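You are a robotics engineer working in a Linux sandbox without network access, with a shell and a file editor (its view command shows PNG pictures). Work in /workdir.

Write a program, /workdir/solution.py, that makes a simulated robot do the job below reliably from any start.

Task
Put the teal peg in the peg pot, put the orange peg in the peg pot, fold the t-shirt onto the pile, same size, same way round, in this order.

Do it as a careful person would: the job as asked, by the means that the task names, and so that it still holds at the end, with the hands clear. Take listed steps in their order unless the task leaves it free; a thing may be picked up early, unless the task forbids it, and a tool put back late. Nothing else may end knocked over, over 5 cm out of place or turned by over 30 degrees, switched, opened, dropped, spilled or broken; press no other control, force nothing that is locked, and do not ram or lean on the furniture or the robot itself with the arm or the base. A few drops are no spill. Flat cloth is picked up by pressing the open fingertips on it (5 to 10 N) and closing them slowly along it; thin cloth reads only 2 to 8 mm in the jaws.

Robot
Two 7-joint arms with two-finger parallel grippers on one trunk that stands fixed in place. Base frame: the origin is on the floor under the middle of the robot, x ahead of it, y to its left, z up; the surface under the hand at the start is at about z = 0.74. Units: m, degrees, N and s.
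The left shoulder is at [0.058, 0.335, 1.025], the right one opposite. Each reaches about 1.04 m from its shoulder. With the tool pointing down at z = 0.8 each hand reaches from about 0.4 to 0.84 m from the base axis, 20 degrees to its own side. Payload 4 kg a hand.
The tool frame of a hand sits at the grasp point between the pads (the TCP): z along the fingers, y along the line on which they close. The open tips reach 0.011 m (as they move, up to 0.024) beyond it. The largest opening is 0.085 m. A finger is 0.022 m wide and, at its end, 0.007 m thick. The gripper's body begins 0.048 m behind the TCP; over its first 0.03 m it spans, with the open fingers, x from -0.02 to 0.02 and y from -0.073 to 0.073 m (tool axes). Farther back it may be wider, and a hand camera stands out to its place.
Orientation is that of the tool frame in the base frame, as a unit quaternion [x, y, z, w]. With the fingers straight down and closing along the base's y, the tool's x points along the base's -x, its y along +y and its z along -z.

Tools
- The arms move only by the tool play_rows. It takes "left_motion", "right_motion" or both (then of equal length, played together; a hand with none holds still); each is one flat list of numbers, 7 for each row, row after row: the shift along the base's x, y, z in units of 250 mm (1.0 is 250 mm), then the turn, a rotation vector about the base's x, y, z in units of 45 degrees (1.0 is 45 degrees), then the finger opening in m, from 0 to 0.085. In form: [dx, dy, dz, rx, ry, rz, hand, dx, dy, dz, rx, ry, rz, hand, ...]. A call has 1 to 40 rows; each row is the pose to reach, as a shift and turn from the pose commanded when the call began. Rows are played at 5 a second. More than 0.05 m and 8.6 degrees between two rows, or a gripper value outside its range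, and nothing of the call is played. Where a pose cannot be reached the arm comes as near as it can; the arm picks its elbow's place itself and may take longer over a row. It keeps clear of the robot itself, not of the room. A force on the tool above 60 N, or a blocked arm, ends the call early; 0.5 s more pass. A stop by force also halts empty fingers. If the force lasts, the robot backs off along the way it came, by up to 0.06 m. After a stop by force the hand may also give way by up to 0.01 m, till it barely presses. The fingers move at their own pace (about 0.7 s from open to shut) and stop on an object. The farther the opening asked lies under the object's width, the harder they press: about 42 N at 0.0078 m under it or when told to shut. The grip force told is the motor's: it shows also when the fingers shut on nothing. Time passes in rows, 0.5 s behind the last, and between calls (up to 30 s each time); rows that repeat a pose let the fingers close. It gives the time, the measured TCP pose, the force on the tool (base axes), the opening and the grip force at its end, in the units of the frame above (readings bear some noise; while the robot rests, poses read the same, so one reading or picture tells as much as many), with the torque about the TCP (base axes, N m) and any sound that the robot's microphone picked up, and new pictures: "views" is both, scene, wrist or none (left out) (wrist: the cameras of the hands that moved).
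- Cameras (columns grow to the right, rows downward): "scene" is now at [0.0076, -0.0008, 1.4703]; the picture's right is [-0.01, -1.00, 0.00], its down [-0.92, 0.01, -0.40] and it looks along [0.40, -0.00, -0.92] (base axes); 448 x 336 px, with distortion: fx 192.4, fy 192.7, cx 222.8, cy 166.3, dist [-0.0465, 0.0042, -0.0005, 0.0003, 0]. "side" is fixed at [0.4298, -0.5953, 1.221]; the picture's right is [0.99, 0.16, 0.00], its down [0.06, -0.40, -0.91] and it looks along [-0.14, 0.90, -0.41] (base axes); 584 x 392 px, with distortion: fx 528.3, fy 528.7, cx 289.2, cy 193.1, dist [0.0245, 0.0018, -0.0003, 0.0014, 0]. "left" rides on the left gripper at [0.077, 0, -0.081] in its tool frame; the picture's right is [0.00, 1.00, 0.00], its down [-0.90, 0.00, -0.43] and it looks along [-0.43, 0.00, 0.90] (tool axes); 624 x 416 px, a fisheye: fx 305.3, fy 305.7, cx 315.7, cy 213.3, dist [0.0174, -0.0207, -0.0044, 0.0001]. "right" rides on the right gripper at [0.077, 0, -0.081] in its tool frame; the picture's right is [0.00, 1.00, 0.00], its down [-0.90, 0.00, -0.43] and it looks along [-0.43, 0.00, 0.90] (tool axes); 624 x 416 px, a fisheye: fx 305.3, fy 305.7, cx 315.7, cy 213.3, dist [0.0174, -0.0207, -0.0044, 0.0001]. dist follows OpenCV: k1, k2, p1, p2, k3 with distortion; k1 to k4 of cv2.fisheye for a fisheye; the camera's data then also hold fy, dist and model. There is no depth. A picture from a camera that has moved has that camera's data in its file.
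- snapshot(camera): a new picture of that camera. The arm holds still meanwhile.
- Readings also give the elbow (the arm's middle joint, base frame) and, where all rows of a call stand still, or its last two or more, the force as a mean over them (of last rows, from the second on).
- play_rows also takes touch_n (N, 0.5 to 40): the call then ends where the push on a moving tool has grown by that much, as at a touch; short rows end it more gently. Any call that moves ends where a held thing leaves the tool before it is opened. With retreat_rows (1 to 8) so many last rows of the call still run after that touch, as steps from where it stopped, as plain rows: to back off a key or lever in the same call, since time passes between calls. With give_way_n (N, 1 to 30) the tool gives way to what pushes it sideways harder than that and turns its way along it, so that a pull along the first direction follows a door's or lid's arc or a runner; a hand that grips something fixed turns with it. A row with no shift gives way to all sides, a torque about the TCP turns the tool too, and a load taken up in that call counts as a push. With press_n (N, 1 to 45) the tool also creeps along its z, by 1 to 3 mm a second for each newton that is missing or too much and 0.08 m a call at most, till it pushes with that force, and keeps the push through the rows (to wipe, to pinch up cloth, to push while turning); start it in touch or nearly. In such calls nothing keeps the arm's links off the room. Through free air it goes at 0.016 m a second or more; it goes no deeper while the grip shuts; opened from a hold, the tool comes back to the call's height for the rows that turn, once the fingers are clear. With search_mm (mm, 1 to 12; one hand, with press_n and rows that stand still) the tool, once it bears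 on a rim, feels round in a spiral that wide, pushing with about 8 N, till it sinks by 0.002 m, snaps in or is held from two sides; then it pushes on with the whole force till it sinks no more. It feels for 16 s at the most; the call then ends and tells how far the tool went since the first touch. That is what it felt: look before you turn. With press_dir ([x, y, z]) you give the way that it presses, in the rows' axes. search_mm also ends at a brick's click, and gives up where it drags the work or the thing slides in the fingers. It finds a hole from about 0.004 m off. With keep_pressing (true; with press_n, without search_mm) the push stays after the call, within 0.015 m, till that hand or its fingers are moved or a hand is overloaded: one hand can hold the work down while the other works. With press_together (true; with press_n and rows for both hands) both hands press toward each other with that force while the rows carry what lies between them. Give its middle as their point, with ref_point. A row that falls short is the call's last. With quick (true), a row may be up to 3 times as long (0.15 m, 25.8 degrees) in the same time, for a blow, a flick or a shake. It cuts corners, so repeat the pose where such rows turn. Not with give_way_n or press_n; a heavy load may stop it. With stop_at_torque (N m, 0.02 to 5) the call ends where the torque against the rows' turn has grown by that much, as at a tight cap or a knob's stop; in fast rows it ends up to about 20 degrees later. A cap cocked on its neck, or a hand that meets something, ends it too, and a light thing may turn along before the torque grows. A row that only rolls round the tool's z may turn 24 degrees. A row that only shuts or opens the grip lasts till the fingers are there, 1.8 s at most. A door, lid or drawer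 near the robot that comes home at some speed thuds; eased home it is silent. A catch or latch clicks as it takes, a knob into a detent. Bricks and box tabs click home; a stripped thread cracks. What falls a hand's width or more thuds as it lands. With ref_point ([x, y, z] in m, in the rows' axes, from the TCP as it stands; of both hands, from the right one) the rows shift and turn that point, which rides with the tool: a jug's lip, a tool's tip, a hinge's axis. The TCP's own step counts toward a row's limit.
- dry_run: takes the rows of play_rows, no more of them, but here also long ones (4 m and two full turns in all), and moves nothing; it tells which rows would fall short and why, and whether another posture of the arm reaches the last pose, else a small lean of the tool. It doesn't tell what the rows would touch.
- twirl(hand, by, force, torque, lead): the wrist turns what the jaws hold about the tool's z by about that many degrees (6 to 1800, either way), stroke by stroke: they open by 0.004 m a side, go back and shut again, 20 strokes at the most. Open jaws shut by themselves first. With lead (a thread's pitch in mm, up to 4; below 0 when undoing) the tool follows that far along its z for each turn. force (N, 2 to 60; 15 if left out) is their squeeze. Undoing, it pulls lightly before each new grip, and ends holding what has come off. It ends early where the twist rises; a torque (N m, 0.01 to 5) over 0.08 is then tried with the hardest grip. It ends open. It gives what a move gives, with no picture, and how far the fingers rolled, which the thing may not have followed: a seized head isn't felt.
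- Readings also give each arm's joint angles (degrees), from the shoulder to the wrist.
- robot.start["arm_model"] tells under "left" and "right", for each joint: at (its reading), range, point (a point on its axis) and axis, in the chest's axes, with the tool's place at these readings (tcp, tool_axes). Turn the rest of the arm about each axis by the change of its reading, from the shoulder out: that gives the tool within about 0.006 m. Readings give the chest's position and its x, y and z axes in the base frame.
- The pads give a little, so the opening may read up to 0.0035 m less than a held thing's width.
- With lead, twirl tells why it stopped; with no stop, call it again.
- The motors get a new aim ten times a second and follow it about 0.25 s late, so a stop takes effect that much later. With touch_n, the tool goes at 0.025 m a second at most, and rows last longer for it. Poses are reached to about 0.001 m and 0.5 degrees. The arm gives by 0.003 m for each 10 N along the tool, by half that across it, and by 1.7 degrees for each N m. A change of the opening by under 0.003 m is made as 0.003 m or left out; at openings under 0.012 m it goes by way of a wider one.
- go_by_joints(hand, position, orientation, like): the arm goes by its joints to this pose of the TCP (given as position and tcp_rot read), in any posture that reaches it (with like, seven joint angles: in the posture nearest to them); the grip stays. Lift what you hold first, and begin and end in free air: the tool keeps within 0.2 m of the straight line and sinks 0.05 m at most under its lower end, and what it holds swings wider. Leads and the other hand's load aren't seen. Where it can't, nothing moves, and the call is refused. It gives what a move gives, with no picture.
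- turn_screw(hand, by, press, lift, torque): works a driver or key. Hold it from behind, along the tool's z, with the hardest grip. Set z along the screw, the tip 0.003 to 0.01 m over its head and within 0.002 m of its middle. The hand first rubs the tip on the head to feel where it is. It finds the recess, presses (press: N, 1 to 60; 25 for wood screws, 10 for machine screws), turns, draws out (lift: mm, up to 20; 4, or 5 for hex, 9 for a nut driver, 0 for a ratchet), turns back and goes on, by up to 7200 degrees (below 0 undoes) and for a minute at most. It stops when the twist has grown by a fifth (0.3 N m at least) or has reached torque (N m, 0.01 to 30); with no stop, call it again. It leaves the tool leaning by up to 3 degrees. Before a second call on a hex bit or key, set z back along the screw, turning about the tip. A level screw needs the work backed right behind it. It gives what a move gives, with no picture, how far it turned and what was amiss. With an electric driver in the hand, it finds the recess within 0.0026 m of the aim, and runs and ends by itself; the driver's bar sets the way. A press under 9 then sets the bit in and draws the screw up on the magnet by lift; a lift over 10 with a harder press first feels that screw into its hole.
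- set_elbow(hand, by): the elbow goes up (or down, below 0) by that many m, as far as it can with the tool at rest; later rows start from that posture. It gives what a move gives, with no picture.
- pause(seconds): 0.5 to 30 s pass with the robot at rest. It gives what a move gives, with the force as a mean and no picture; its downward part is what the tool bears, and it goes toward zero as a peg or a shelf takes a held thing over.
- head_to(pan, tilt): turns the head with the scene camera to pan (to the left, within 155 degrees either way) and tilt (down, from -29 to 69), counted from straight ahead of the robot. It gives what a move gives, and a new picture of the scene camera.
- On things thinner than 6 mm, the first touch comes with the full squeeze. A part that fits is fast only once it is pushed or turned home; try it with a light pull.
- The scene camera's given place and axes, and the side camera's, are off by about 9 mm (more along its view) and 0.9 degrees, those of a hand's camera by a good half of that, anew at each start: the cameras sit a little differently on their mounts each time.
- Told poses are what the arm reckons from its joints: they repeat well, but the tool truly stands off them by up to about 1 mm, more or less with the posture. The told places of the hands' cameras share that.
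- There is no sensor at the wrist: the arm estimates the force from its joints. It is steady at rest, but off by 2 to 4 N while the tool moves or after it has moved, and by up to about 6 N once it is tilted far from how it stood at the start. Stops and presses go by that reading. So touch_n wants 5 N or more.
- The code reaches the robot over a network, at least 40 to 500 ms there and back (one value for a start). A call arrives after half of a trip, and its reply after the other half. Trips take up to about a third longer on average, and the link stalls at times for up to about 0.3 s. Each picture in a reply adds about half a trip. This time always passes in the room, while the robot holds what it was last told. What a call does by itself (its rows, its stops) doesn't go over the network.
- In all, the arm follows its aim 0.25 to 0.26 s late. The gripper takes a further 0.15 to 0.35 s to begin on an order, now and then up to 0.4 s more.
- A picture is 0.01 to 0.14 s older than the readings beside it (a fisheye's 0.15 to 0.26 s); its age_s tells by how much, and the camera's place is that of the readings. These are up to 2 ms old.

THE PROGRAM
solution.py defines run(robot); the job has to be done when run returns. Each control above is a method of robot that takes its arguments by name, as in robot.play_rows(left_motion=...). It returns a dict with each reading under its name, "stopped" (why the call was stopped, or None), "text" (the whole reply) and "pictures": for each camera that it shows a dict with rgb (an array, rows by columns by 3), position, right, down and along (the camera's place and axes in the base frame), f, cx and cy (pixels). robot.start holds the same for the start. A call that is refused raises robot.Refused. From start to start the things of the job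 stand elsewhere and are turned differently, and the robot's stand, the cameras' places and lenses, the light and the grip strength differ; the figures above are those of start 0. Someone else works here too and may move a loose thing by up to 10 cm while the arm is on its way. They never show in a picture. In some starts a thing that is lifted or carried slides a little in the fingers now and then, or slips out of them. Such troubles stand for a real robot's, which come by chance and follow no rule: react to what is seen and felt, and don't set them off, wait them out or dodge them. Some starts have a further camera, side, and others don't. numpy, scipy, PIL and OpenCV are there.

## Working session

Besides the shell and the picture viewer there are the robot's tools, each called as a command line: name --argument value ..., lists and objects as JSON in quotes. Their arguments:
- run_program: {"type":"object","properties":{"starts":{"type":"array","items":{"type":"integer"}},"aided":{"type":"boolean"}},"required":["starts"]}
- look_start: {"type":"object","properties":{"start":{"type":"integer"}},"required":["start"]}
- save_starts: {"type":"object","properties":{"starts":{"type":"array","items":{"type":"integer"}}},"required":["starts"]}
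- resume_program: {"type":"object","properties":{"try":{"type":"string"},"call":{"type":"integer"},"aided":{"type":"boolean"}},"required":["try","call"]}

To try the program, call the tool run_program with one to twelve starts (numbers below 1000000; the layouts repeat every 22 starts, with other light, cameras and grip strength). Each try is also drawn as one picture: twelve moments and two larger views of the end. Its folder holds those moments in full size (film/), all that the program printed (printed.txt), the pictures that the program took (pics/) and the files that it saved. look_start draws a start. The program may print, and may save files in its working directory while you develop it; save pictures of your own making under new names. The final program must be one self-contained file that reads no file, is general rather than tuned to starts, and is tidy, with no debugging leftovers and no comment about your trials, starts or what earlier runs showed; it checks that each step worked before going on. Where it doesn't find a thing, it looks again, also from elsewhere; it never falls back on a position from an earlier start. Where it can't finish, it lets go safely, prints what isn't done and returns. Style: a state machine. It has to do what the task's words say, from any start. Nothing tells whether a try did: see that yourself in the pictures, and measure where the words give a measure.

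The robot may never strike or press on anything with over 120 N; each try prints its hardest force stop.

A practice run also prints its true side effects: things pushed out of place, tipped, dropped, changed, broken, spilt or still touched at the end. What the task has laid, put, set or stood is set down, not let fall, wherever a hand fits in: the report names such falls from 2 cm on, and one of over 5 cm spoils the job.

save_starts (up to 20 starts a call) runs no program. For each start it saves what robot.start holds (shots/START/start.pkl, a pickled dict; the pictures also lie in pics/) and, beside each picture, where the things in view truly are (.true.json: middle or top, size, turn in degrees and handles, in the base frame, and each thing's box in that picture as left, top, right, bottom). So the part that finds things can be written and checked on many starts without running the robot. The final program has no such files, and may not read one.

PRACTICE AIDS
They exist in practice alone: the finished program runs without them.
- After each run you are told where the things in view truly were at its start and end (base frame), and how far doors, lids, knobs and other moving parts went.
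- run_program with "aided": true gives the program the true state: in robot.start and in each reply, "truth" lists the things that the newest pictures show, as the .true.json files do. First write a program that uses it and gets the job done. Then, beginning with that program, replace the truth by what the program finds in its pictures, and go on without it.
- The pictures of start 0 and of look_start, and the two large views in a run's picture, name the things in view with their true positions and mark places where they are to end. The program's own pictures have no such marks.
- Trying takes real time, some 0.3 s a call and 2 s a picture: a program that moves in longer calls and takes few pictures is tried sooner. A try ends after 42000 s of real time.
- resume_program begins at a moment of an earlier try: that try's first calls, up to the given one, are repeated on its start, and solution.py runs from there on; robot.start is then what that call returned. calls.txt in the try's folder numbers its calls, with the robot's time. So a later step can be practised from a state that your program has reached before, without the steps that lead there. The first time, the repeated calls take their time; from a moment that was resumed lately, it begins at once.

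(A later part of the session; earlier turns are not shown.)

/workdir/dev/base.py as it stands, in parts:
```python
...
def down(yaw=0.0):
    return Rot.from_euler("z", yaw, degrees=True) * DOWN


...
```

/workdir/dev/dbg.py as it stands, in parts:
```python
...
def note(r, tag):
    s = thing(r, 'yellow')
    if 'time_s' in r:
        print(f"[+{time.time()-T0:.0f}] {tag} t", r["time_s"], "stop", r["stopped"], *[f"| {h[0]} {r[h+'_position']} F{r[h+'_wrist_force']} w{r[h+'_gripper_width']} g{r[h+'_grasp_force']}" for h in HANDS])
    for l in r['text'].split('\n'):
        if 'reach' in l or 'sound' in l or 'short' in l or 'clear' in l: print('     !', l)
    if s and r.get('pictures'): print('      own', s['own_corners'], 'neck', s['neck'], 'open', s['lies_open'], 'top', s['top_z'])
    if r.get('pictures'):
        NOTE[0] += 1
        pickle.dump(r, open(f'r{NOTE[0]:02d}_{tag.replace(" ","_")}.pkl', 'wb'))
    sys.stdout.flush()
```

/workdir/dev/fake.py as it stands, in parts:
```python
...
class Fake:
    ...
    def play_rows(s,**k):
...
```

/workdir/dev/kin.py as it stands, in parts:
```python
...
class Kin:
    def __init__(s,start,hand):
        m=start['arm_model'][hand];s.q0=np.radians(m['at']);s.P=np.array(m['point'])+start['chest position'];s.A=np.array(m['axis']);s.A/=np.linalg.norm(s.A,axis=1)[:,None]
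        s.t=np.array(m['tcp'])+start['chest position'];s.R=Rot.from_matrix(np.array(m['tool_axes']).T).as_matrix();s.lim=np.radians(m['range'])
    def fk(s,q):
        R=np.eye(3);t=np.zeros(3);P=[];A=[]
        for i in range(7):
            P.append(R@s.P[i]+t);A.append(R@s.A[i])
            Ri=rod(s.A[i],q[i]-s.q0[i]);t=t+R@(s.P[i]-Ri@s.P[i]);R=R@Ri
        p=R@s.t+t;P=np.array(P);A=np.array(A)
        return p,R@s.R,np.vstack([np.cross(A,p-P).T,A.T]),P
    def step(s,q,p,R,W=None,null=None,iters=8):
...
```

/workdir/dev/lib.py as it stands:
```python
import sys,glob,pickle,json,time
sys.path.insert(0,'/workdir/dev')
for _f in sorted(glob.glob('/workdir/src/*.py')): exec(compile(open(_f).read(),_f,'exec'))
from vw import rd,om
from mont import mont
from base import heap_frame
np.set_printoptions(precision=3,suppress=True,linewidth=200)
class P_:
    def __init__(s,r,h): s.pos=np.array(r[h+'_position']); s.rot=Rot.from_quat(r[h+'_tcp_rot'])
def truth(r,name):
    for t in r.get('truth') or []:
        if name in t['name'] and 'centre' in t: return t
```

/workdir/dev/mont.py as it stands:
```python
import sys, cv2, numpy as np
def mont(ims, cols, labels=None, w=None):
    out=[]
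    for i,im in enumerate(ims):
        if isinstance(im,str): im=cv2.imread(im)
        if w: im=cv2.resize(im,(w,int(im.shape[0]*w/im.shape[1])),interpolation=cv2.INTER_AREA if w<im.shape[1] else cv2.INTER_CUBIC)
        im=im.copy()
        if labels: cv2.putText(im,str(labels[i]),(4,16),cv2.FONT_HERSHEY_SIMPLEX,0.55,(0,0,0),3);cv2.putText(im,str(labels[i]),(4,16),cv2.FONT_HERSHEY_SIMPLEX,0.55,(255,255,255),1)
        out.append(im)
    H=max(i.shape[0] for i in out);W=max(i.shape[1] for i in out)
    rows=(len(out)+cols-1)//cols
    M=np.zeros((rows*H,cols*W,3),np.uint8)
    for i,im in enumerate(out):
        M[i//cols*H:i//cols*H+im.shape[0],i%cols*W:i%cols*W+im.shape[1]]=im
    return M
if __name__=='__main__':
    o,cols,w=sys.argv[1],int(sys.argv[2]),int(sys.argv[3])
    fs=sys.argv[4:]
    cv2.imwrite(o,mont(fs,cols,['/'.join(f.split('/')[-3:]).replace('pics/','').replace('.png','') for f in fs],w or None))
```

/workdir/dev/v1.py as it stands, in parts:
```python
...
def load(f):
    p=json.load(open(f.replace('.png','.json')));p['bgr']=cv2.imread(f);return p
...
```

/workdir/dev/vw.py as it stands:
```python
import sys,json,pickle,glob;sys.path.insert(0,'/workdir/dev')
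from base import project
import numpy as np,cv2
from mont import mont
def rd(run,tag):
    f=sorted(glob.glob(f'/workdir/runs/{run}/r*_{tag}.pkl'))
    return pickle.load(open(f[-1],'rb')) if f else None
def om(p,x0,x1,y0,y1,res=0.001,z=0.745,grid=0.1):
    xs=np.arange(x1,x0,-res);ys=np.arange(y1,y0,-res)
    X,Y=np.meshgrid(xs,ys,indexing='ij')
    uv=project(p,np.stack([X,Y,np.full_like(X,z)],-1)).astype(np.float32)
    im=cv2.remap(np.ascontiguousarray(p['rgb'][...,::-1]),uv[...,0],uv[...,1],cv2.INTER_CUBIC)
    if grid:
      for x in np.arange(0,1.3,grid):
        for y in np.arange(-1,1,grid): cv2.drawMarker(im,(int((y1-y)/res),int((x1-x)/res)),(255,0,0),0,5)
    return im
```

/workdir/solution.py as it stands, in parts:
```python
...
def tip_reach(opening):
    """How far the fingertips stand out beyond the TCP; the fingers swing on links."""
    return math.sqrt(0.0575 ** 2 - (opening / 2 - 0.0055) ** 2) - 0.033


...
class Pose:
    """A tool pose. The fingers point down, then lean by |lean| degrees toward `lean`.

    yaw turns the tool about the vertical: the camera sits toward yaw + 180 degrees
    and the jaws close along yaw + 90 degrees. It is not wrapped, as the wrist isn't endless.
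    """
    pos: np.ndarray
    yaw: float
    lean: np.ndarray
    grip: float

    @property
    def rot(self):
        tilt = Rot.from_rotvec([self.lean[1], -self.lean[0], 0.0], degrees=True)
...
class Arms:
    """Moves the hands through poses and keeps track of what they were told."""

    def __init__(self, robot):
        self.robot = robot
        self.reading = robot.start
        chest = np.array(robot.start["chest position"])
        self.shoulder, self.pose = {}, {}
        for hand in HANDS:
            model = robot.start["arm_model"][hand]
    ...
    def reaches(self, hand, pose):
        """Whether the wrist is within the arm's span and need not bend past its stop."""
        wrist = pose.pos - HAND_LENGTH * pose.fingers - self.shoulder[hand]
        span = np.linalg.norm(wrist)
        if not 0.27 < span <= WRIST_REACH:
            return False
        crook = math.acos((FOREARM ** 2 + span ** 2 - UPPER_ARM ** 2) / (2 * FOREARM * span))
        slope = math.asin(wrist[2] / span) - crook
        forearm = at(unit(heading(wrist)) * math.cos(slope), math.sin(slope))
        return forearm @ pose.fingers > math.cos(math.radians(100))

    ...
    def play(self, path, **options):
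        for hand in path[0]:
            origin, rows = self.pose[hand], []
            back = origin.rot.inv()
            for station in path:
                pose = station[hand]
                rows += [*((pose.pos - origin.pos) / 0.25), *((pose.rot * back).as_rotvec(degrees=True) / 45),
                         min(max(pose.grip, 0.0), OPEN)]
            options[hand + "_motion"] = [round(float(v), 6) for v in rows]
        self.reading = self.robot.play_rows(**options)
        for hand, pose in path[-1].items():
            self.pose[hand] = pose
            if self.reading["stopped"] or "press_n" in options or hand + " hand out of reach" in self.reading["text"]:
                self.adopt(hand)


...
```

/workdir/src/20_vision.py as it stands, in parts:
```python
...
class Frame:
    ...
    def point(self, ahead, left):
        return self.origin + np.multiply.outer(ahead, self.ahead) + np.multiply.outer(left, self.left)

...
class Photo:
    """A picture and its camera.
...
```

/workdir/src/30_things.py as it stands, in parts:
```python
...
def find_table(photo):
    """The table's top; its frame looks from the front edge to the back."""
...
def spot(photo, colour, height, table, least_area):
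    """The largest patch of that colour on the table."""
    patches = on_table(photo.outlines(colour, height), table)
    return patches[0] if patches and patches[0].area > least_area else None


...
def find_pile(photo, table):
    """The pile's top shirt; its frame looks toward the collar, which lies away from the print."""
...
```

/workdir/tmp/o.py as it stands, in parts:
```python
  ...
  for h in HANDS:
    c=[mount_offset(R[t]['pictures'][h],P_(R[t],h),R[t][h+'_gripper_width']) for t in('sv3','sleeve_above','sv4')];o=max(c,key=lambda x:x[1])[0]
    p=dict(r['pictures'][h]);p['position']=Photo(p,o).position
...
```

View /workdir/tmp/a.png

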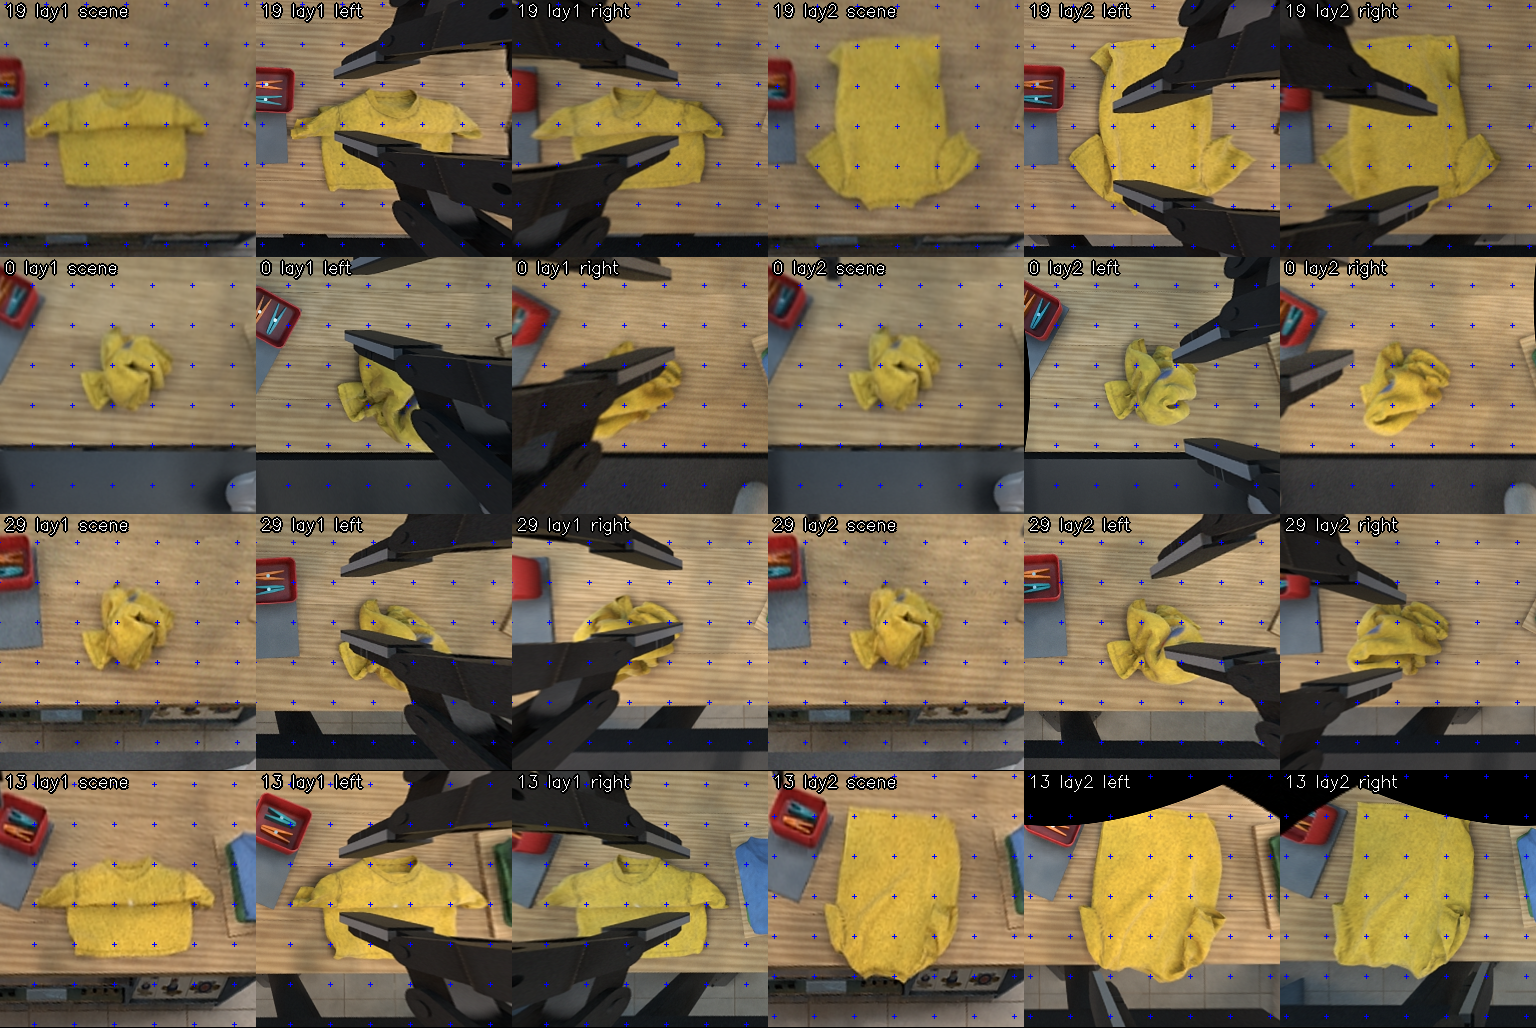

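```bash
cd /workdir; cat > tmp/lay.py <<'EOF'
import sys; sys.path.insert(0,'dev')
from lib import *
out={}
for n in range(22):
    S=pickle.load(open(f'shots/{n}/start.pkl','rb'))
    ph=Photo(S['pictures']['scene']); T=find_table(ph)
    th=json.load(open(f'shots/{n}/pics/000_scene.true.json'))['things']
    g=lambda k:[t for t in th if k in t['name'] and 'centre' in t][0]
    o=spot(ph,'blue',PILE_SIDE,T,0.004); p=find_pile(ph,T)
    c=o.centre
    front=T.frame.point(-T.length/2,0)
    sh=np.array([0.058,0.335])
    print(n,'front %.2f tbl %.0f'%(front[0],T.frame.angle),'tc',T.centre,'heap',g('yellow')['centre'][:2],'pot',g('peg pot')['centre'][:2],'pile',c,None if p is None else round(p.frame.angle),'dL %.2f dR %.2f'%(np.linalg.norm(c-sh),np.linalg.norm(c-sh*[1,-1])), 'side' in S['pictures'], S['head pan, tilt'], S['chest position'])
EOF
python3 tmp/lay.py
```

```text
0 front 0.19 tbl -0 tc [ 0.617 -0.043] heap [0.351, -0.04] pot [0.522, 0.25] pile [ 0.399 -0.473] 21 dL 0.88 dR 0.37 True [-0.7, 66.7] [-0.0, -0.0001, 1.0246]
1 front 0.21 tbl -2 tc [ 0.627 -0.071] heap [0.469, -0.026] pot [0.575, 0.172] pile [ 0.542 -0.469] 0 dL 0.94 dR 0.50 True [18.5, 61.3] [0.0001, 0.0001, 1.0247]
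2 front 0.27 tbl -2 tc [ 0.689 -0.122] heap [0.473, -0.146] pot [0.616, 0.165] pile [ 0.499 -0.544] -21 dL 0.98 dR 0.49 True [-10.2, 58.3] [-0.0, -0.0, 1.025]
3 front 0.19 tbl 1 tc [ 0.605 -0.248] heap [0.365, -0.263] pot [0.52, 0.089] pile [ 0.373 -0.613] 2 dL 1.00 dR 0.42 True [-9.3, 64.3] [0.0, 0.0001, 1.0249]
4 front 0.24 tbl -2 tc [ 0.673 -0.152] heap [0.531, -0.216] pot [0.614, 0.183] pile [ 0.491 -0.555] 21 dL 0.99 dR 0.49 True [-19.2, 62.6] [-0.0001, -0.0002, 1.0248]
5 front 0.23 tbl 0 tc [ 0.652 -0.037] heap [0.495, 0.035] pot [0.547, 0.261] pile [ 0.526 -0.415] 16 dL 0.88 dR 0.48 True [14.3, 56.0] [0.0002, 0.0, 1.0248]
6 front 0.17 tbl -1 tc [ 0.564 -0.077] heap [0.442, -0.054] pot [0.51, 0.222] pile [ 0.482 -0.473] -21 dL 0.91 dR 0.45 True [-1.1, 60.8] [-0.0001, 0.0, 1.0247]
7 front 0.26 tbl -1 tc [ 0.67  -0.137] heap [0.451, -0.126] pot [0.599, 0.167] pile [ 0.537 -0.555] -26 dL 1.01 dR 0.53 True [3.8, 57.5] [0.0001, 0.0, 1.0249]
8 front 0.22 tbl -1 tc [ 0.636 -0.072] heap [0.416, -0.095] pot [0.544, 0.236] pile [ 0.555 -0.501] -12 dL 0.97 dR 0.52 True [6.6, 60.2] [-0.0001, -0.0001, 1.0249]
9 front 0.36 tbl -1 tc [ 0.781 -0.167] heap [0.685, -0.176] pot [0.718, 0.106] pile [ 0.646 -0.558] 10 dL 1.07 dR 0.63 True [-6.3, 51.5] [-0.0001, 0.0001, 1.0248]
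10 front 0.34 tbl 0 tc [ 0.738 -0.149] heap [0.631, -0.176] pot [0.722, 0.18] pile [ 0.557 -0.533] 28 dL 1.00 dR 0.54 True [-7.8, 52.2] [0.0001, -0.0001, 1.0247]
11 front 0.20 tbl 1 tc [ 0.613 -0.275] heap [0.503, -0.225] pot [0.572, 0.084] pile [ 0.5   -0.694] -23 dL 1.12 dR 0.57 True [-9.4, 58.2] [-0.0, 0.0001, 1.0248]
12 front 0.41 tbl -2 tc [ 0.828 -0.08 ] heap [0.653, -0.033] pot [0.741, 0.161] pile [ 0.772 -0.507] None dL 1.10 dR 0.73 True [-4.1, 51.3] [-0.0, 0.0002, 1.0248]
13 front 0.32 tbl 1 tc [ 0.716 -0.087] heap [0.539, -0.116] pot [0.687, 0.137] pile [ 0.547 -0.472] 11 dL 0.94 dR 0.51 True [-8.1, 56.0] [-0.0, -0.0001, 1.0246]
14 front 0.53 tbl 46 tc [0.814 0.457] heap [0.724, 0.354] pot [0.586, 0.529] pile [0.946 0.136] None dL 0.91 dR 1.01 True [27.7, 47.5] [-0.0, -0.0, 1.0247]
15 front 0.32 tbl 2 tc [ 0.743 -0.176] heap [0.609, -0.232] pot [0.654, 0.086] pile [ 0.629 -0.561] None dL 1.06 dR 0.61 True [-19.3, 40.2] [0.0, -0.0001, 1.0246]
16 front 0.31 tbl 1 tc [ 0.74  -0.098] heap [0.505, -0.068] pot [0.682, 0.12] pile [ 0.597 -0.519] 2 dL 1.01 dR 0.57 True [5.2, 53.9] [-0.0001, 0.0001, 1.0248]
17 front 0.36 tbl -3 tc [ 0.776 -0.133] heap [0.582, -0.125] pot [0.71, 0.115] pile [ 0.648 -0.545] 18 dL 1.06 dR 0.63 True [-6.0, 50.7] [0.0002, -0.0001, 1.025]
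18 front 0.16 tbl -0 tc [ 0.572 -0.141] heap [0.477, -0.161] pot [0.307, 0.103] pile [ 0.405 -0.559] -11 dL 0.96 dR 0.41 True [-6.1, 60.2] [-0.0001, -0.0, 1.0247]
19 front 0.21 tbl -1 tc [ 0.606 -0.114] heap [0.455, -0.217] pot [0.587, 0.196] pile [ 0.546 -0.505] -15 dL 0.97 dR 0.52 True [4.7, 63.3] [-0.0002, -0.0001, 1.0248]
20 front 0.36 tbl 1 tc [ 0.783 -0.151] heap [0.626, -0.208] pot [0.725, 0.173] pile [ 0.69  -0.534] -15 dL 1.07 dR 0.66 True [2.8, 55.7] [-0.0001, -0.0001, 1.0248]Traceback (most recent call last):
  File "/workdir/tmp/lay.py", line 13, in <module>
    print(n,'front %.2f tbl %.0f'%(front[0],T.frame.angle),'tc',T.centre,'heap',g('yellow')['centre'][:2],'pot',g('peg pot')['centre'][:2],'pile',c,None if p is None else round(p.frame.angle),'dL %.2f dR %.2f'%(np.linalg.norm(c-sh),np.linalg.norm(c-sh*[1,-1])), 'side' in S['pictures'], S['head pan, tilt'], S['chest position'])
                                                                                                                ~^^^^^^^^^^^
  File "/workdir/tmp/lay.py", line 8, in <lambda>
    g=lambda k:[t for t in th if k in t['name'] and 'centre' in t][0]
               ~~~~~~~~~~~~~~~~~~~~~~~~~~~~~~~~~~~~~~~~~~~~~~~~~~~^^^
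IndexError: list index out of range
```

```bash
cd /workdir; cat > tmp/v.py <<'EOF'
import sys; sys.path.insert(0,'dev')
from lib import *
ims=[];lab=[]
for n in (19,28,30,9,24,2):
  for tag in ('lay1','lay2'):
    r=rd(f'006_start{n}',tag)
    s=truth(r,'yellow')
    print(n,tag,s and s['own_corners'],s and s['neck'],s and s['lies_open'])
    c=np.array(s['centre'])
    r0=rd(f'006_start{n}','teal_above') 
    I=[]
    for h in ('left','right'):
        p=r['pictures'][h]
        I.append(om(p,c[0]-0.27,c[0]+0.27,c[1]-0.27,c[1]+0.27,0.0014,z=0.743,grid=0.05))
    im=I[0].copy(); w=im.shape[1]//2; im[:,w:]=I[1][:,w:]
    dark=im.max(-1)<90
    sc=om(r['pictures']['scene'],c[0]-0.27,c[0]+0.27,c[1]-0.27,c[1]+0.27,0.0014,z=0.743,grid=0.05)
    im[dark]=sc[dark]
    ims.append(im);lab.append(f'{n} {tag}')
cv2.imwrite('tmp/a.png',mont(ims,4,lab))
EOF
python3 tmp/v.py
```

```text
19 lay1 [[0.345, 0.039, 0.744], [0.368, -0.25, 0.743], [0.481, -0.288, 0.756], [0.489, 0.122, 0.744]] [0.587, -0.109, 0.742] 0.53
19 lay2 [[0.68, 0.052, 0.742], [0.712, -0.218, 0.748], [0.415, -0.315, 0.753], [0.416, 0.11, 0.751]] [0.298, -0.098, 0.742] 0.85
28 lay1 [[0.346, 0.091, 0.742], [0.366, -0.195, 0.742], [0.48, -0.245, 0.756], [0.507, 0.158, 0.78]] [0.598, -0.068, 0.742] 0.56
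28 lay2 [[0.55, 0.078, 0.743], [0.591, -0.178, 0.742], [0.387, -0.213, 0.749], [0.287, 0.105, 0.741]] [0.276, -0.043, 0.747] 0.71
30 lay1 [[0.352, 0.038, 0.742], [0.383, -0.23, 0.742], [0.482, -0.28, 0.757], [0.486, 0.119, 0.747]] [0.592, -0.094, 0.742] 0.52
30 lay2 [[0.352, 0.038, 0.742], [0.383, -0.23, 0.742], [0.487, -0.281, 0.759], [0.492, 0.116, 0.75]] [0.61, -0.094, 0.742] 0.56
9 lay1 [[0.413, -0.002, 0.742], [0.433, -0.289, 0.745], [0.554, -0.332, 0.756], [0.565, 0.077, 0.751]] [0.662, -0.144, 0.742] 0.55
9 lay2 [[0.767, 0.034, 0.742], [0.772, -0.268, 0.749], [0.531, -0.283, 0.749], [0.508, 0.017, 0.749]] [0.433, -0.141, 0.757] 0.75
24 lay1 [[0.364, -0.038, 0.754], [0.374, -0.289, 0.742], [0.482, -0.343, 0.756], [0.495, 0.063, 0.75]] [0.59, -0.155, 0.742] 0.53
24 lay2 [[0.693, -0.004, 0.743], [0.668, -0.252, 0.742], [0.442, -0.254, 0.76], [0.43, -0.044, 0.757]] [0.338, -0.151, 0.764] 0.74
2 lay1 [[0.75, -0.008, 0.753], [0.739, -0.305, 0.752], [0.447, -0.338, 0.75], [0.457, 0.071, 0.748]] [0.555, -0.155, 0.746] 0.7
2 lay2 [[0.537, -0.066, 0.756], [0.52, -0.291, 0.747], [0.405, -0.346, 0.744], [0.397, 0.084, 0.751]] [0.297, -0.15, 0.742] 0.51
```

View /workdir/tmp/a.png

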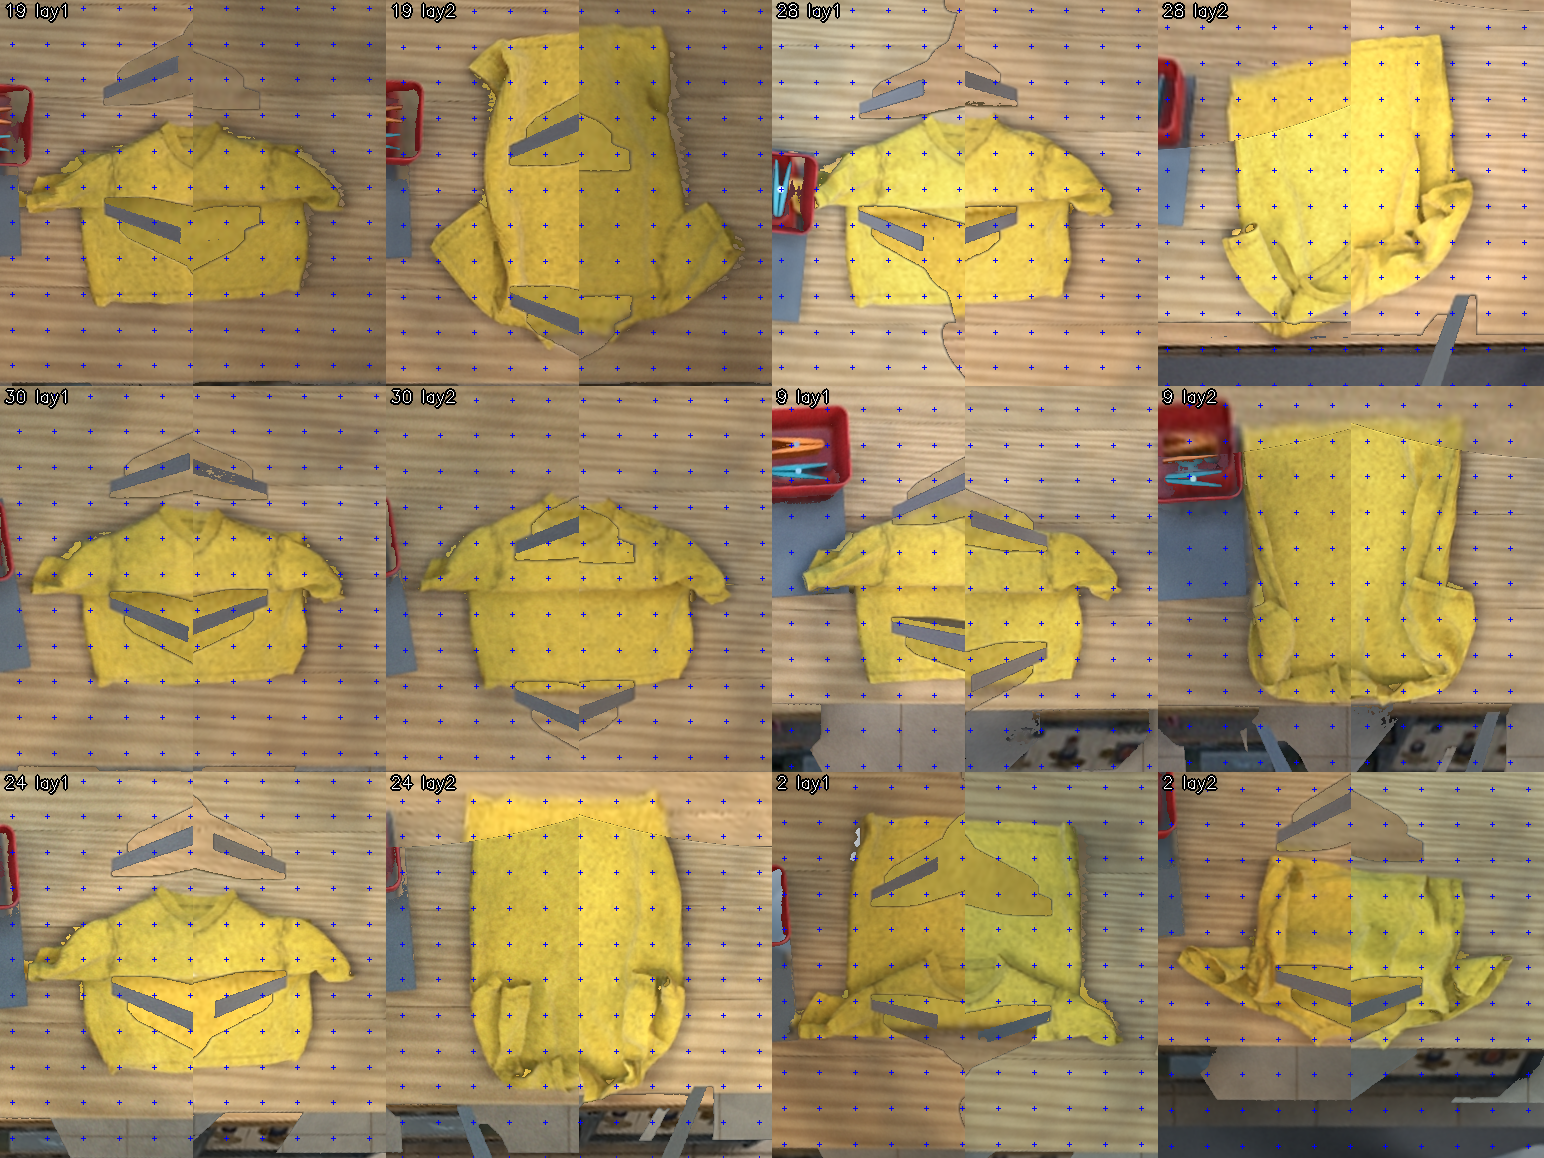

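```bash
cd /workdir; mkdir -p old; cp -r src old/src_1; cat > src/00_head.py <<'EOF'
"""Puts the teal and the orange peg into the peg pot, then folds the t-shirt onto the pile.

The job is a state machine (see Job). Each state looks, acts, checks what came of it and
names the state to go on with. Lengths are in m and angles in degrees, in the base frame.
"""
import math
from collections import Counter
from dataclasses import dataclass, replace

import cv2
import numpy as np
from scipy import ndimage, optimize, spatial
from scipy.spatial.transform import Rotation as Rot


class Stuck(Exception):
    """The job can't go on; the text tells why."""
EOF
cat > src/10_motion.py <<'EOF'


# ---------------------------------------------------------------- motion

HANDS = ("left", "right")
SIDE = {"left": 1.0, "right": -1.0}
OTHER = {"left": "right", "right": "left"}
UPPER_ARM, FOREARM, HAND_LENGTH = 0.4207, 0.3144, 0.3095
WRIST_REACH, WRIST_ROLL = 0.712, 145
FINGER_WIDTH, FINGER_THICKNESS = 0.022, 0.007
OPEN = 0.085
UP = np.array([0.0, 0.0, 1.0])
UPRIGHT = np.zeros(2)


def unit(degrees):
    return np.array([math.cos(math.radians(degrees)), math.sin(math.radians(degrees))])


def heading(v):
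    return math.degrees(math.atan2(v[1], v[0]))


def wrap(angle, period=360.0):
    return (angle + period / 2) % period - period / 2


def at(xy, z):
    return np.array([xy[0], xy[1], z], float)


def both(make):
    return {hand: make(hand) for hand in HANDS}


def tip_reach(opening):
    """How far the fingertips stand out beyond the TCP; the fingers swing on links."""
    return math.sqrt(0.0575 ** 2 - (opening / 2 - 0.0055) ** 2) - 0.033


TIPS = UP * tip_reach(0.0)


@dataclass(frozen=True, eq=False)
class Pose:
    """A tool pose. The fingers point down, then lean by |lean| degrees toward `lean`.

    yaw turns the tool about the vertical: the camera sits toward yaw + 180 degrees
    and the jaws close along yaw + 90 degrees. It is not wrapped, as the wrist isn't endless.
    """
    pos: np.ndarray
    yaw: float
    lean: np.ndarray
    grip: float

    @classmethod
    def bringing(cls, carried, point, yaw, lean, grip):
        """The pose that brings `carried`, a point of the tool frame, to `point`."""
        pose = cls(np.array(point, float), yaw, np.array(lean, float), grip)
        return pose.moved(-pose.rot.apply(carried))

    @property
    def rot(self):
        tilt = Rot.from_rotvec([self.lean[1], -self.lean[0], 0.0], degrees=True)
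        return tilt * Rot.from_euler("z", self.yaw, degrees=True) * Rot.from_quat([0, 1, 0, 0])

    @property
    def fingers(self):
        return self.rot.apply(UP)

    @property
    def tips(self):
        return self.pos + self.rot.apply(TIPS)

    def but(self, **changes):
        return replace(self, **changes)

    def moved(self, shift):
        return replace(self, pos=self.pos + shift)

    def toward(self, other, t):
        return Pose(self.pos + (other.pos - self.pos) * t, self.yaw + (other.yaw - self.yaw) * t,
                    self.lean + (other.lean - self.lean) * t, self.grip + (other.grip - self.grip) * t)


class Arms:
    """Moves the hands through poses and keeps track of what they were told."""

    REST = np.array([0.35, 0.52, 1.06])
    REST_JOINTS = np.array([-32.0, 0.0, 0.0, 105.0, 0.0, 75.0, 0.0])

    def __init__(self, robot):
        self.robot = robot
        self.reading = robot.start
        chest = np.array(robot.start["chest position"])
        self.shoulder = both(lambda hand: chest + robot.start["arm_model"][hand]["point"][1])
        self.pose = {}
        for hand in HANDS:
            pos = np.array(self.reading[hand + "_position"])
            self.pose[hand] = Pose(pos, self.easy_yaw(hand, pos), UPRIGHT, min(OPEN, self.width(hand)))
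            self.adopt(hand)

    def width(self, hand):
        return self.reading[hand + "_gripper_width"]

    def push(self, hand):
        """How hard the hand bears down."""
        return self.reading[hand + "_wrist_force"][2]

    def adopt(self, hand):
        """Goes on from where the hand is read to be."""
        rot = Rot.from_quat(self.reading[hand + "_tcp_rot"])
        fingers = rot.apply(UP)
        lean = unit(heading(fingers)) * math.degrees(math.acos(np.clip(-fingers[2], -1, 1)))
        upright = Rot.from_rotvec([-lean[1], lean[0], 0.0], degrees=True) * rot
        told = self.pose[hand]
        yaw = told.yaw + wrap(heading(upright.apply([-1, 0, 0])) - told.yaw)
        self.pose[hand] = Pose(np.array(self.reading[hand + "_position"]), yaw, lean, told.grip)

    def nearest(self, point):
        return min(HANDS, key=lambda hand: np.linalg.norm(point[:2] - self.shoulder[hand][:2]))

    def bearing(self, hand, point):
        return heading(np.asarray(point)[:2] - self.shoulder[hand][:2])

    def easy_yaw(self, hand, point):
        """The yaw that has the wrist in the middle of its roll."""
        return 180 + self.bearing(hand, point)

    def yaw_closing(self, hand, point, closing, like=None):
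        """A yaw within the wrist's roll whose jaws close along that heading, as near to `like` as can be."""
        easy = self.easy_yaw(hand, point)
        nearest = easy + wrap(closing - 90 - easy, 180)
        yaws = [yaw for yaw in (nearest, nearest - 180, nearest + 180) if abs(yaw - easy) <= WRIST_ROLL]
        return min(yaws, key=lambda yaw: abs(yaw - (easy if like is None else like)))

    def reaches(self, hand, pose):
        """Whether the wrist is within the arm's span and need not bend past its stop."""
        wrist = pose.pos - HAND_LENGTH * pose.fingers - self.shoulder[hand]
        span = np.linalg.norm(wrist)
        if not 0.27 < span <= WRIST_REACH:
            return False
        crook = math.acos((FOREARM ** 2 + span ** 2 - UPPER_ARM ** 2) / (2 * FOREARM * span))
        slope = math.asin(wrist[2] / span) - crook
        forearm = at(unit(heading(wrist)) * math.cos(slope), math.sin(slope))
        return forearm @ pose.fingers > math.cos(math.radians(100))

    def reaching(self, hand, point, yaw, grip, lean=UPRIGHT, carried=TIPS):
        """The pose with the fingertips at point, leaning along the arm as far as the reach asks."""
        out = unit(self.bearing(hand, point))
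        for extra in sorted(range(-30, 80, 2), key=abs):
            pose = Pose.bringing(carried, point, yaw, lean + out * extra, grip)
            if self.reaches(hand, pose):
                return pose
        raise Stuck(f"the {hand} hand can't reach {np.round(point, 2)}")

    def standing(self, hand, point, yaw, opening, least_lean=0):
        """The pose with both open fingertips on the level of point; it turns only if leaning won't do."""
        easy = self.easy_yaw(hand, point)
        for turn in range(0, 91, 5):
            turned = yaw + np.clip(wrap(easy - yaw, 180), -turn, turn)
            out = unit(easy + 180 + wrap(turned - easy, 180))
            for lean in sorted(range(-20, 46 + turn // 6, 2), key=lambda lean: abs(lean - least_lean)):
                edge = UP * FINGER_WIDTH / 2 * abs(math.sin(math.radians(lean)))
                pose = Pose.bringing(UP * tip_reach(opening), point + edge, turned, out * lean, opening)
                if self.reaches(hand, pose):
                    return pose
        raise Stuck(f"the {hand} hand can't reach {np.round(point, 2)}")

    def resting(self, hand):
        pos = self.REST * [1, SIDE[hand], 1]
        return Pose(pos, self.easy_yaw(hand, pos), UPRIGHT, OPEN)

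    def settle(self, hand):
        """Takes an arm that is in free air to its rest, in the posture with the elbow up."""
        pose = self.resting(hand)
        self.reading = self.robot.go_by_joints(hand=hand, position=pose.pos.tolist(),
                                               orientation=pose.rot.as_quat().tolist(),
                                               like=(self.REST_JOINTS * SIDE[hand] ** np.array([1, 0] * 3 + [1])).tolist())
        self.pose[hand] = pose.but(grip=self.pose[hand].grip)

    def move(self, *stations, step=0.045, views=None, **options):
        """Goes through stations ({hand: Pose}, optionally with "step") and tells whether it got to the last."""
        hands = [hand for hand in HANDS if any(hand in station for station in stations)]
        now = {hand: self.pose[hand] for hand in hands}
        path = []
        for station in stations:
            goal = {hand: station.get(hand, now[hand]) for hand in hands}
            count = max(self.rows_between(now[hand], goal[hand], station.get("step", step)) for hand in hands)
            path += [{hand: now[hand].toward(goal[hand], k / count) for hand in hands} for k in range(1, count + 1)]
            now = goal
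        for first in range(0, len(path), 40):
            if views and first + 40 >= len(path):
                options["views"] = views
            if not self.play(path[first:first + 40], dict(options)):
                return False
        return True

    @staticmethod
    def rows_between(a, b, step):
        turn = math.hypot(np.linalg.norm(b.lean - a.lean), b.yaw - a.yaw) + np.linalg.norm(b.lean - a.lean) * 0.4
        return max(1, math.ceil(np.linalg.norm(b.pos - a.pos) / step), math.ceil(turn / 8.2))

    def play(self, path, options):
        for hand in path[0]:
            origin, rows = self.pose[hand], []
            back = origin.rot.inv()
            for station in path:
                pose = station[hand]
                rows += [*((pose.pos - origin.pos) / 0.25), *((pose.rot * back).as_rotvec(degrees=True) / 45),
                         min(max(pose.grip, 0.0), OPEN)]
            options[hand + "_motion"] = [round(float(value), 6) for value in rows]
        self.reading = self.robot.play_rows(**options)
        self.pose.update(path[-1])
        arrived = not self.reading["stopped"] and "out of reach" not in self.reading["text"] and all(
            np.linalg.norm(pose.pos - self.reading[hand + "_position"]) < 0.015 for hand, pose in path[-1].items())
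        if not arrived:
            for hand in path[-1]:
                self.adopt(hand)
        return arrived
EOF
sed -i '/^FINGER_WIDTH, FINGER_THICKNESS/d' src/20_vision.py
cat > tmp/v.py <<'EOF'
import sys; sys.path.insert(0,'dev')
from lib import *
from kin import Kin
S=pickle.load(open('shots/0/start.pkl','rb'))
class R: start=S
A=Arms(R)
for h in HANDS:
    K=Kin(S,h); print(np.degrees(K.lim).T)
    p=A.resting(h)
    q=np.radians(A.REST_JOINTS*SIDE[h]**np.array([1,0]*3+[1])); print(K.fk(q)[0], p.pos,p.yaw)
    q,e,er=K.step(q,p.pos,p.rot.as_matrix(),iters=40); print(np.degrees(q),e,er)
r=rd('006_start19','lay2'); print(r['text']); print(r.keys())
EOF
python3 tmp/v.py; grep -h -B1 '!' runs/006_start{0,8,29}/printed.txt | head -20 | cut -c1-400
```

```text
[[-175. -126. -175.    2. -175. -117. -175.]
 [ 175.  126.  175.  145.  175.  117.  175.]]
[0.318 0.49  1.055] [0.35 0.52 1.06] 212.3632907620757
[-32.605   5.603   0.965  97.982  -0.096  76.417   1.23 ] 1.0207893284130685e-05 0.0006670270615470889
[[-175. -126. -175.    2. -175. -117. -175.]
 [ 175.  126.  175.  145.  175.  117.  175.]]
[ 0.317 -0.168  1.054] [ 0.35 -0.52  1.06] 147.29897355359924
[ 1.601  5.732 39.258 98.984 -3.729 76.592  5.685] 2.0033017277229561e-07 2.945744977558472e-06
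time_s: 82.2
left_position: [0.4495, 0.1705, 1.0499]
left_tcp_rot: [0.708, 0.707, 0.001, 0.0]
left_wrist_force: [-0.9, -1.8, -0.2]
left_ft_torque: [0.28, 0.05, -0.16]
left_gripper_width: 0.0452
left_grasp_force: 0.0
left_joint angles: [60.8, 20.5, 55.0, 88.6, -16.9, 79.7, -94.4]
left_elbow: [0.1409, 0.2012, 1.4172]
right_position: [0.4501, -0.37, 1.0504]
right_tcp_rot: [0.707, -0.707, 0.001, 0.001]
right_wrist_force: [-2.5, 1.4, -0.8]
right_ft_torque: [-0.25, -0.41, 0.11]
right_gripper_width: 0.0449
right_grasp_force: 0.0
right_joint angles: [119.5, -25.6, 103.3, 93.8, 25.3, 80.9, -109.1]
right_elbow: [0.158, -0.477, 1.4071]
left joints allow a turn about the tool's z of: [290.0, -120.0]
right joints allow a turn about the tool's z of: [80.0, -320.0]
chest position: [-0.0002, -0.0001, 1.0248]
chest axes: [[1.0, 0.0, 0.0], [0.0, 1.0, 0.0], [0.0, 0.0, 1.0]]
head pan, tilt: [-25.4, 55.0]
dict_keys(['stopped', 'text', 'time_s', 'left_position', 'left_tcp_rot', 'left_wrist_force', 'left_ft_torque', 'left_gripper_width', 'left_grasp_force', 'left_joint angles', 'left_elbow', 'right_position', 'right_tcp_rot', 'right_wrist_force', 'right_ft_torque', 'right_gripper_width', 'right_grasp_force', 'right_joint angles', 'right_elbow', "left joints allow a turn about the tool's z of", "right joints allow a turn about the tool's z of", 'chest position', 'chest axes', 'head pan, tilt', 'truth', 'pictures'])
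[+206] sleeve above t 48.9 stop None | l [0.3526, 0.0734, 0.9085] F[1.4, -0.2, 0.5] w0.0384 g0.1 | r [0.3933, -0.1529, 0.9113] F[0.3, -0.9, 0.0] w0.0423 g0.0
     ! left hand out of reach, approached as far as the arm can: row 17 (row 17: joint 1, 7 at its end (1 is at the shoulder); short by 0.01 m and 4.0 degrees)
--
[+211] sleeve shut t 50.5 stop None | l [0.3525, 0.0735, 0.9051] F[1.6, 0.4, 1.2] w0.0411 g0.1 | r [0.3926, -0.153, 0.87] F[-1.3, -0.8, 0.8] w0.0393 g0.1
     ! left hand out of reach, approached as far as the arm can: row 1 (row 1: joint 1, 7 at its end (1 is at the shoulder); short by 0.041 m and 4.0 degrees)
--
[+263] shoulder above t 62.7 stop None | l [0.3926, 0.0787, 0.9151] F[-0.2, 0.5, 1.6] w0.0488 g0.0 | r [0.4009, -0.1611, 1.008] F[1.7, -2.7, 1.6] w0.0488 g0.0
     ! left hand out of reach, approached as far as the arm can: row 6 (row 6: joint 1, 7 at its end (1 is at the shoulder); short by 0.033 m and 3.0 degrees)
--
[+266] shoulder shut t 63.6 stop None | l [0.3916, 0.0787, 0.9099] F[0.2, -1.0, 1.9] w0.0488 g0.1 | r [0.4014, -0.1611, 0.9767] F[0.5, -3.7, 1.8] w0.0488 g0.0
     ! left hand out of reach, approached as far as the arm can: row 1 (row 1: joint 1, 7 at its end (1 is at the shoulder); short by 0.03 m and 1.0 degrees)
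[+279] hang2 t 66.2 stop None | l [0.5202, 0.06, 1.1541] F[1.8, -0.4, -0.3] w0.0 g29.8 | r [0.5132, -0.1684, 1.2764] F[2.3, -1.8, 0.3] w0.0 g33.5
     ! right hand out of reach, approached as far as the arm can: row 9 (row 9: joint 1, 6 at its end (1 is at the shoulder); short by 0.015 m and 1.0 degrees)
--
[+289] laid2 t 68.1 stop None | l [0.3886, 0.0605, 1.028] F[-0.4, 1.2, 3.3] w0.0 g29.4 | r [0.5535, -0.1581, 1.0868] F[1.0, -1.6, 0.7] w0.0 g33.7
     ! left hand out of reach, approached as far as the arm can: row 5 (row 5: joint 1 at its end (1 is at the shoulder); short by 0.035 m and 5.0 degrees)
[+302] lay2 t 69.9 stop None | l [0.3755, 0.061, 1.0678] F[-0.1, 1.0, 0.7] w0.0449 g0.0 | r [0.5334, -0.1592, 1.1468] F[1.5, -2.0, -0.9] w0.0449 g0.1
     ! left hand out of reach, approached as far as the arm can: row 3 (row 3: joint 1 at its end (1 is at the shoulder); short by 0.021 m and 0.0 degrees)
--
[+208] sleeve above t 50.5 stop None | l [0.4136, 0.0564, 0.9175] F[-1.7, -1.9, -1.3] w0.0376 g0.1 | r [0.4586, -0.2432, 0.9324] F[-1.0, 0.4, 0.1] w0.0488 g0.1
```

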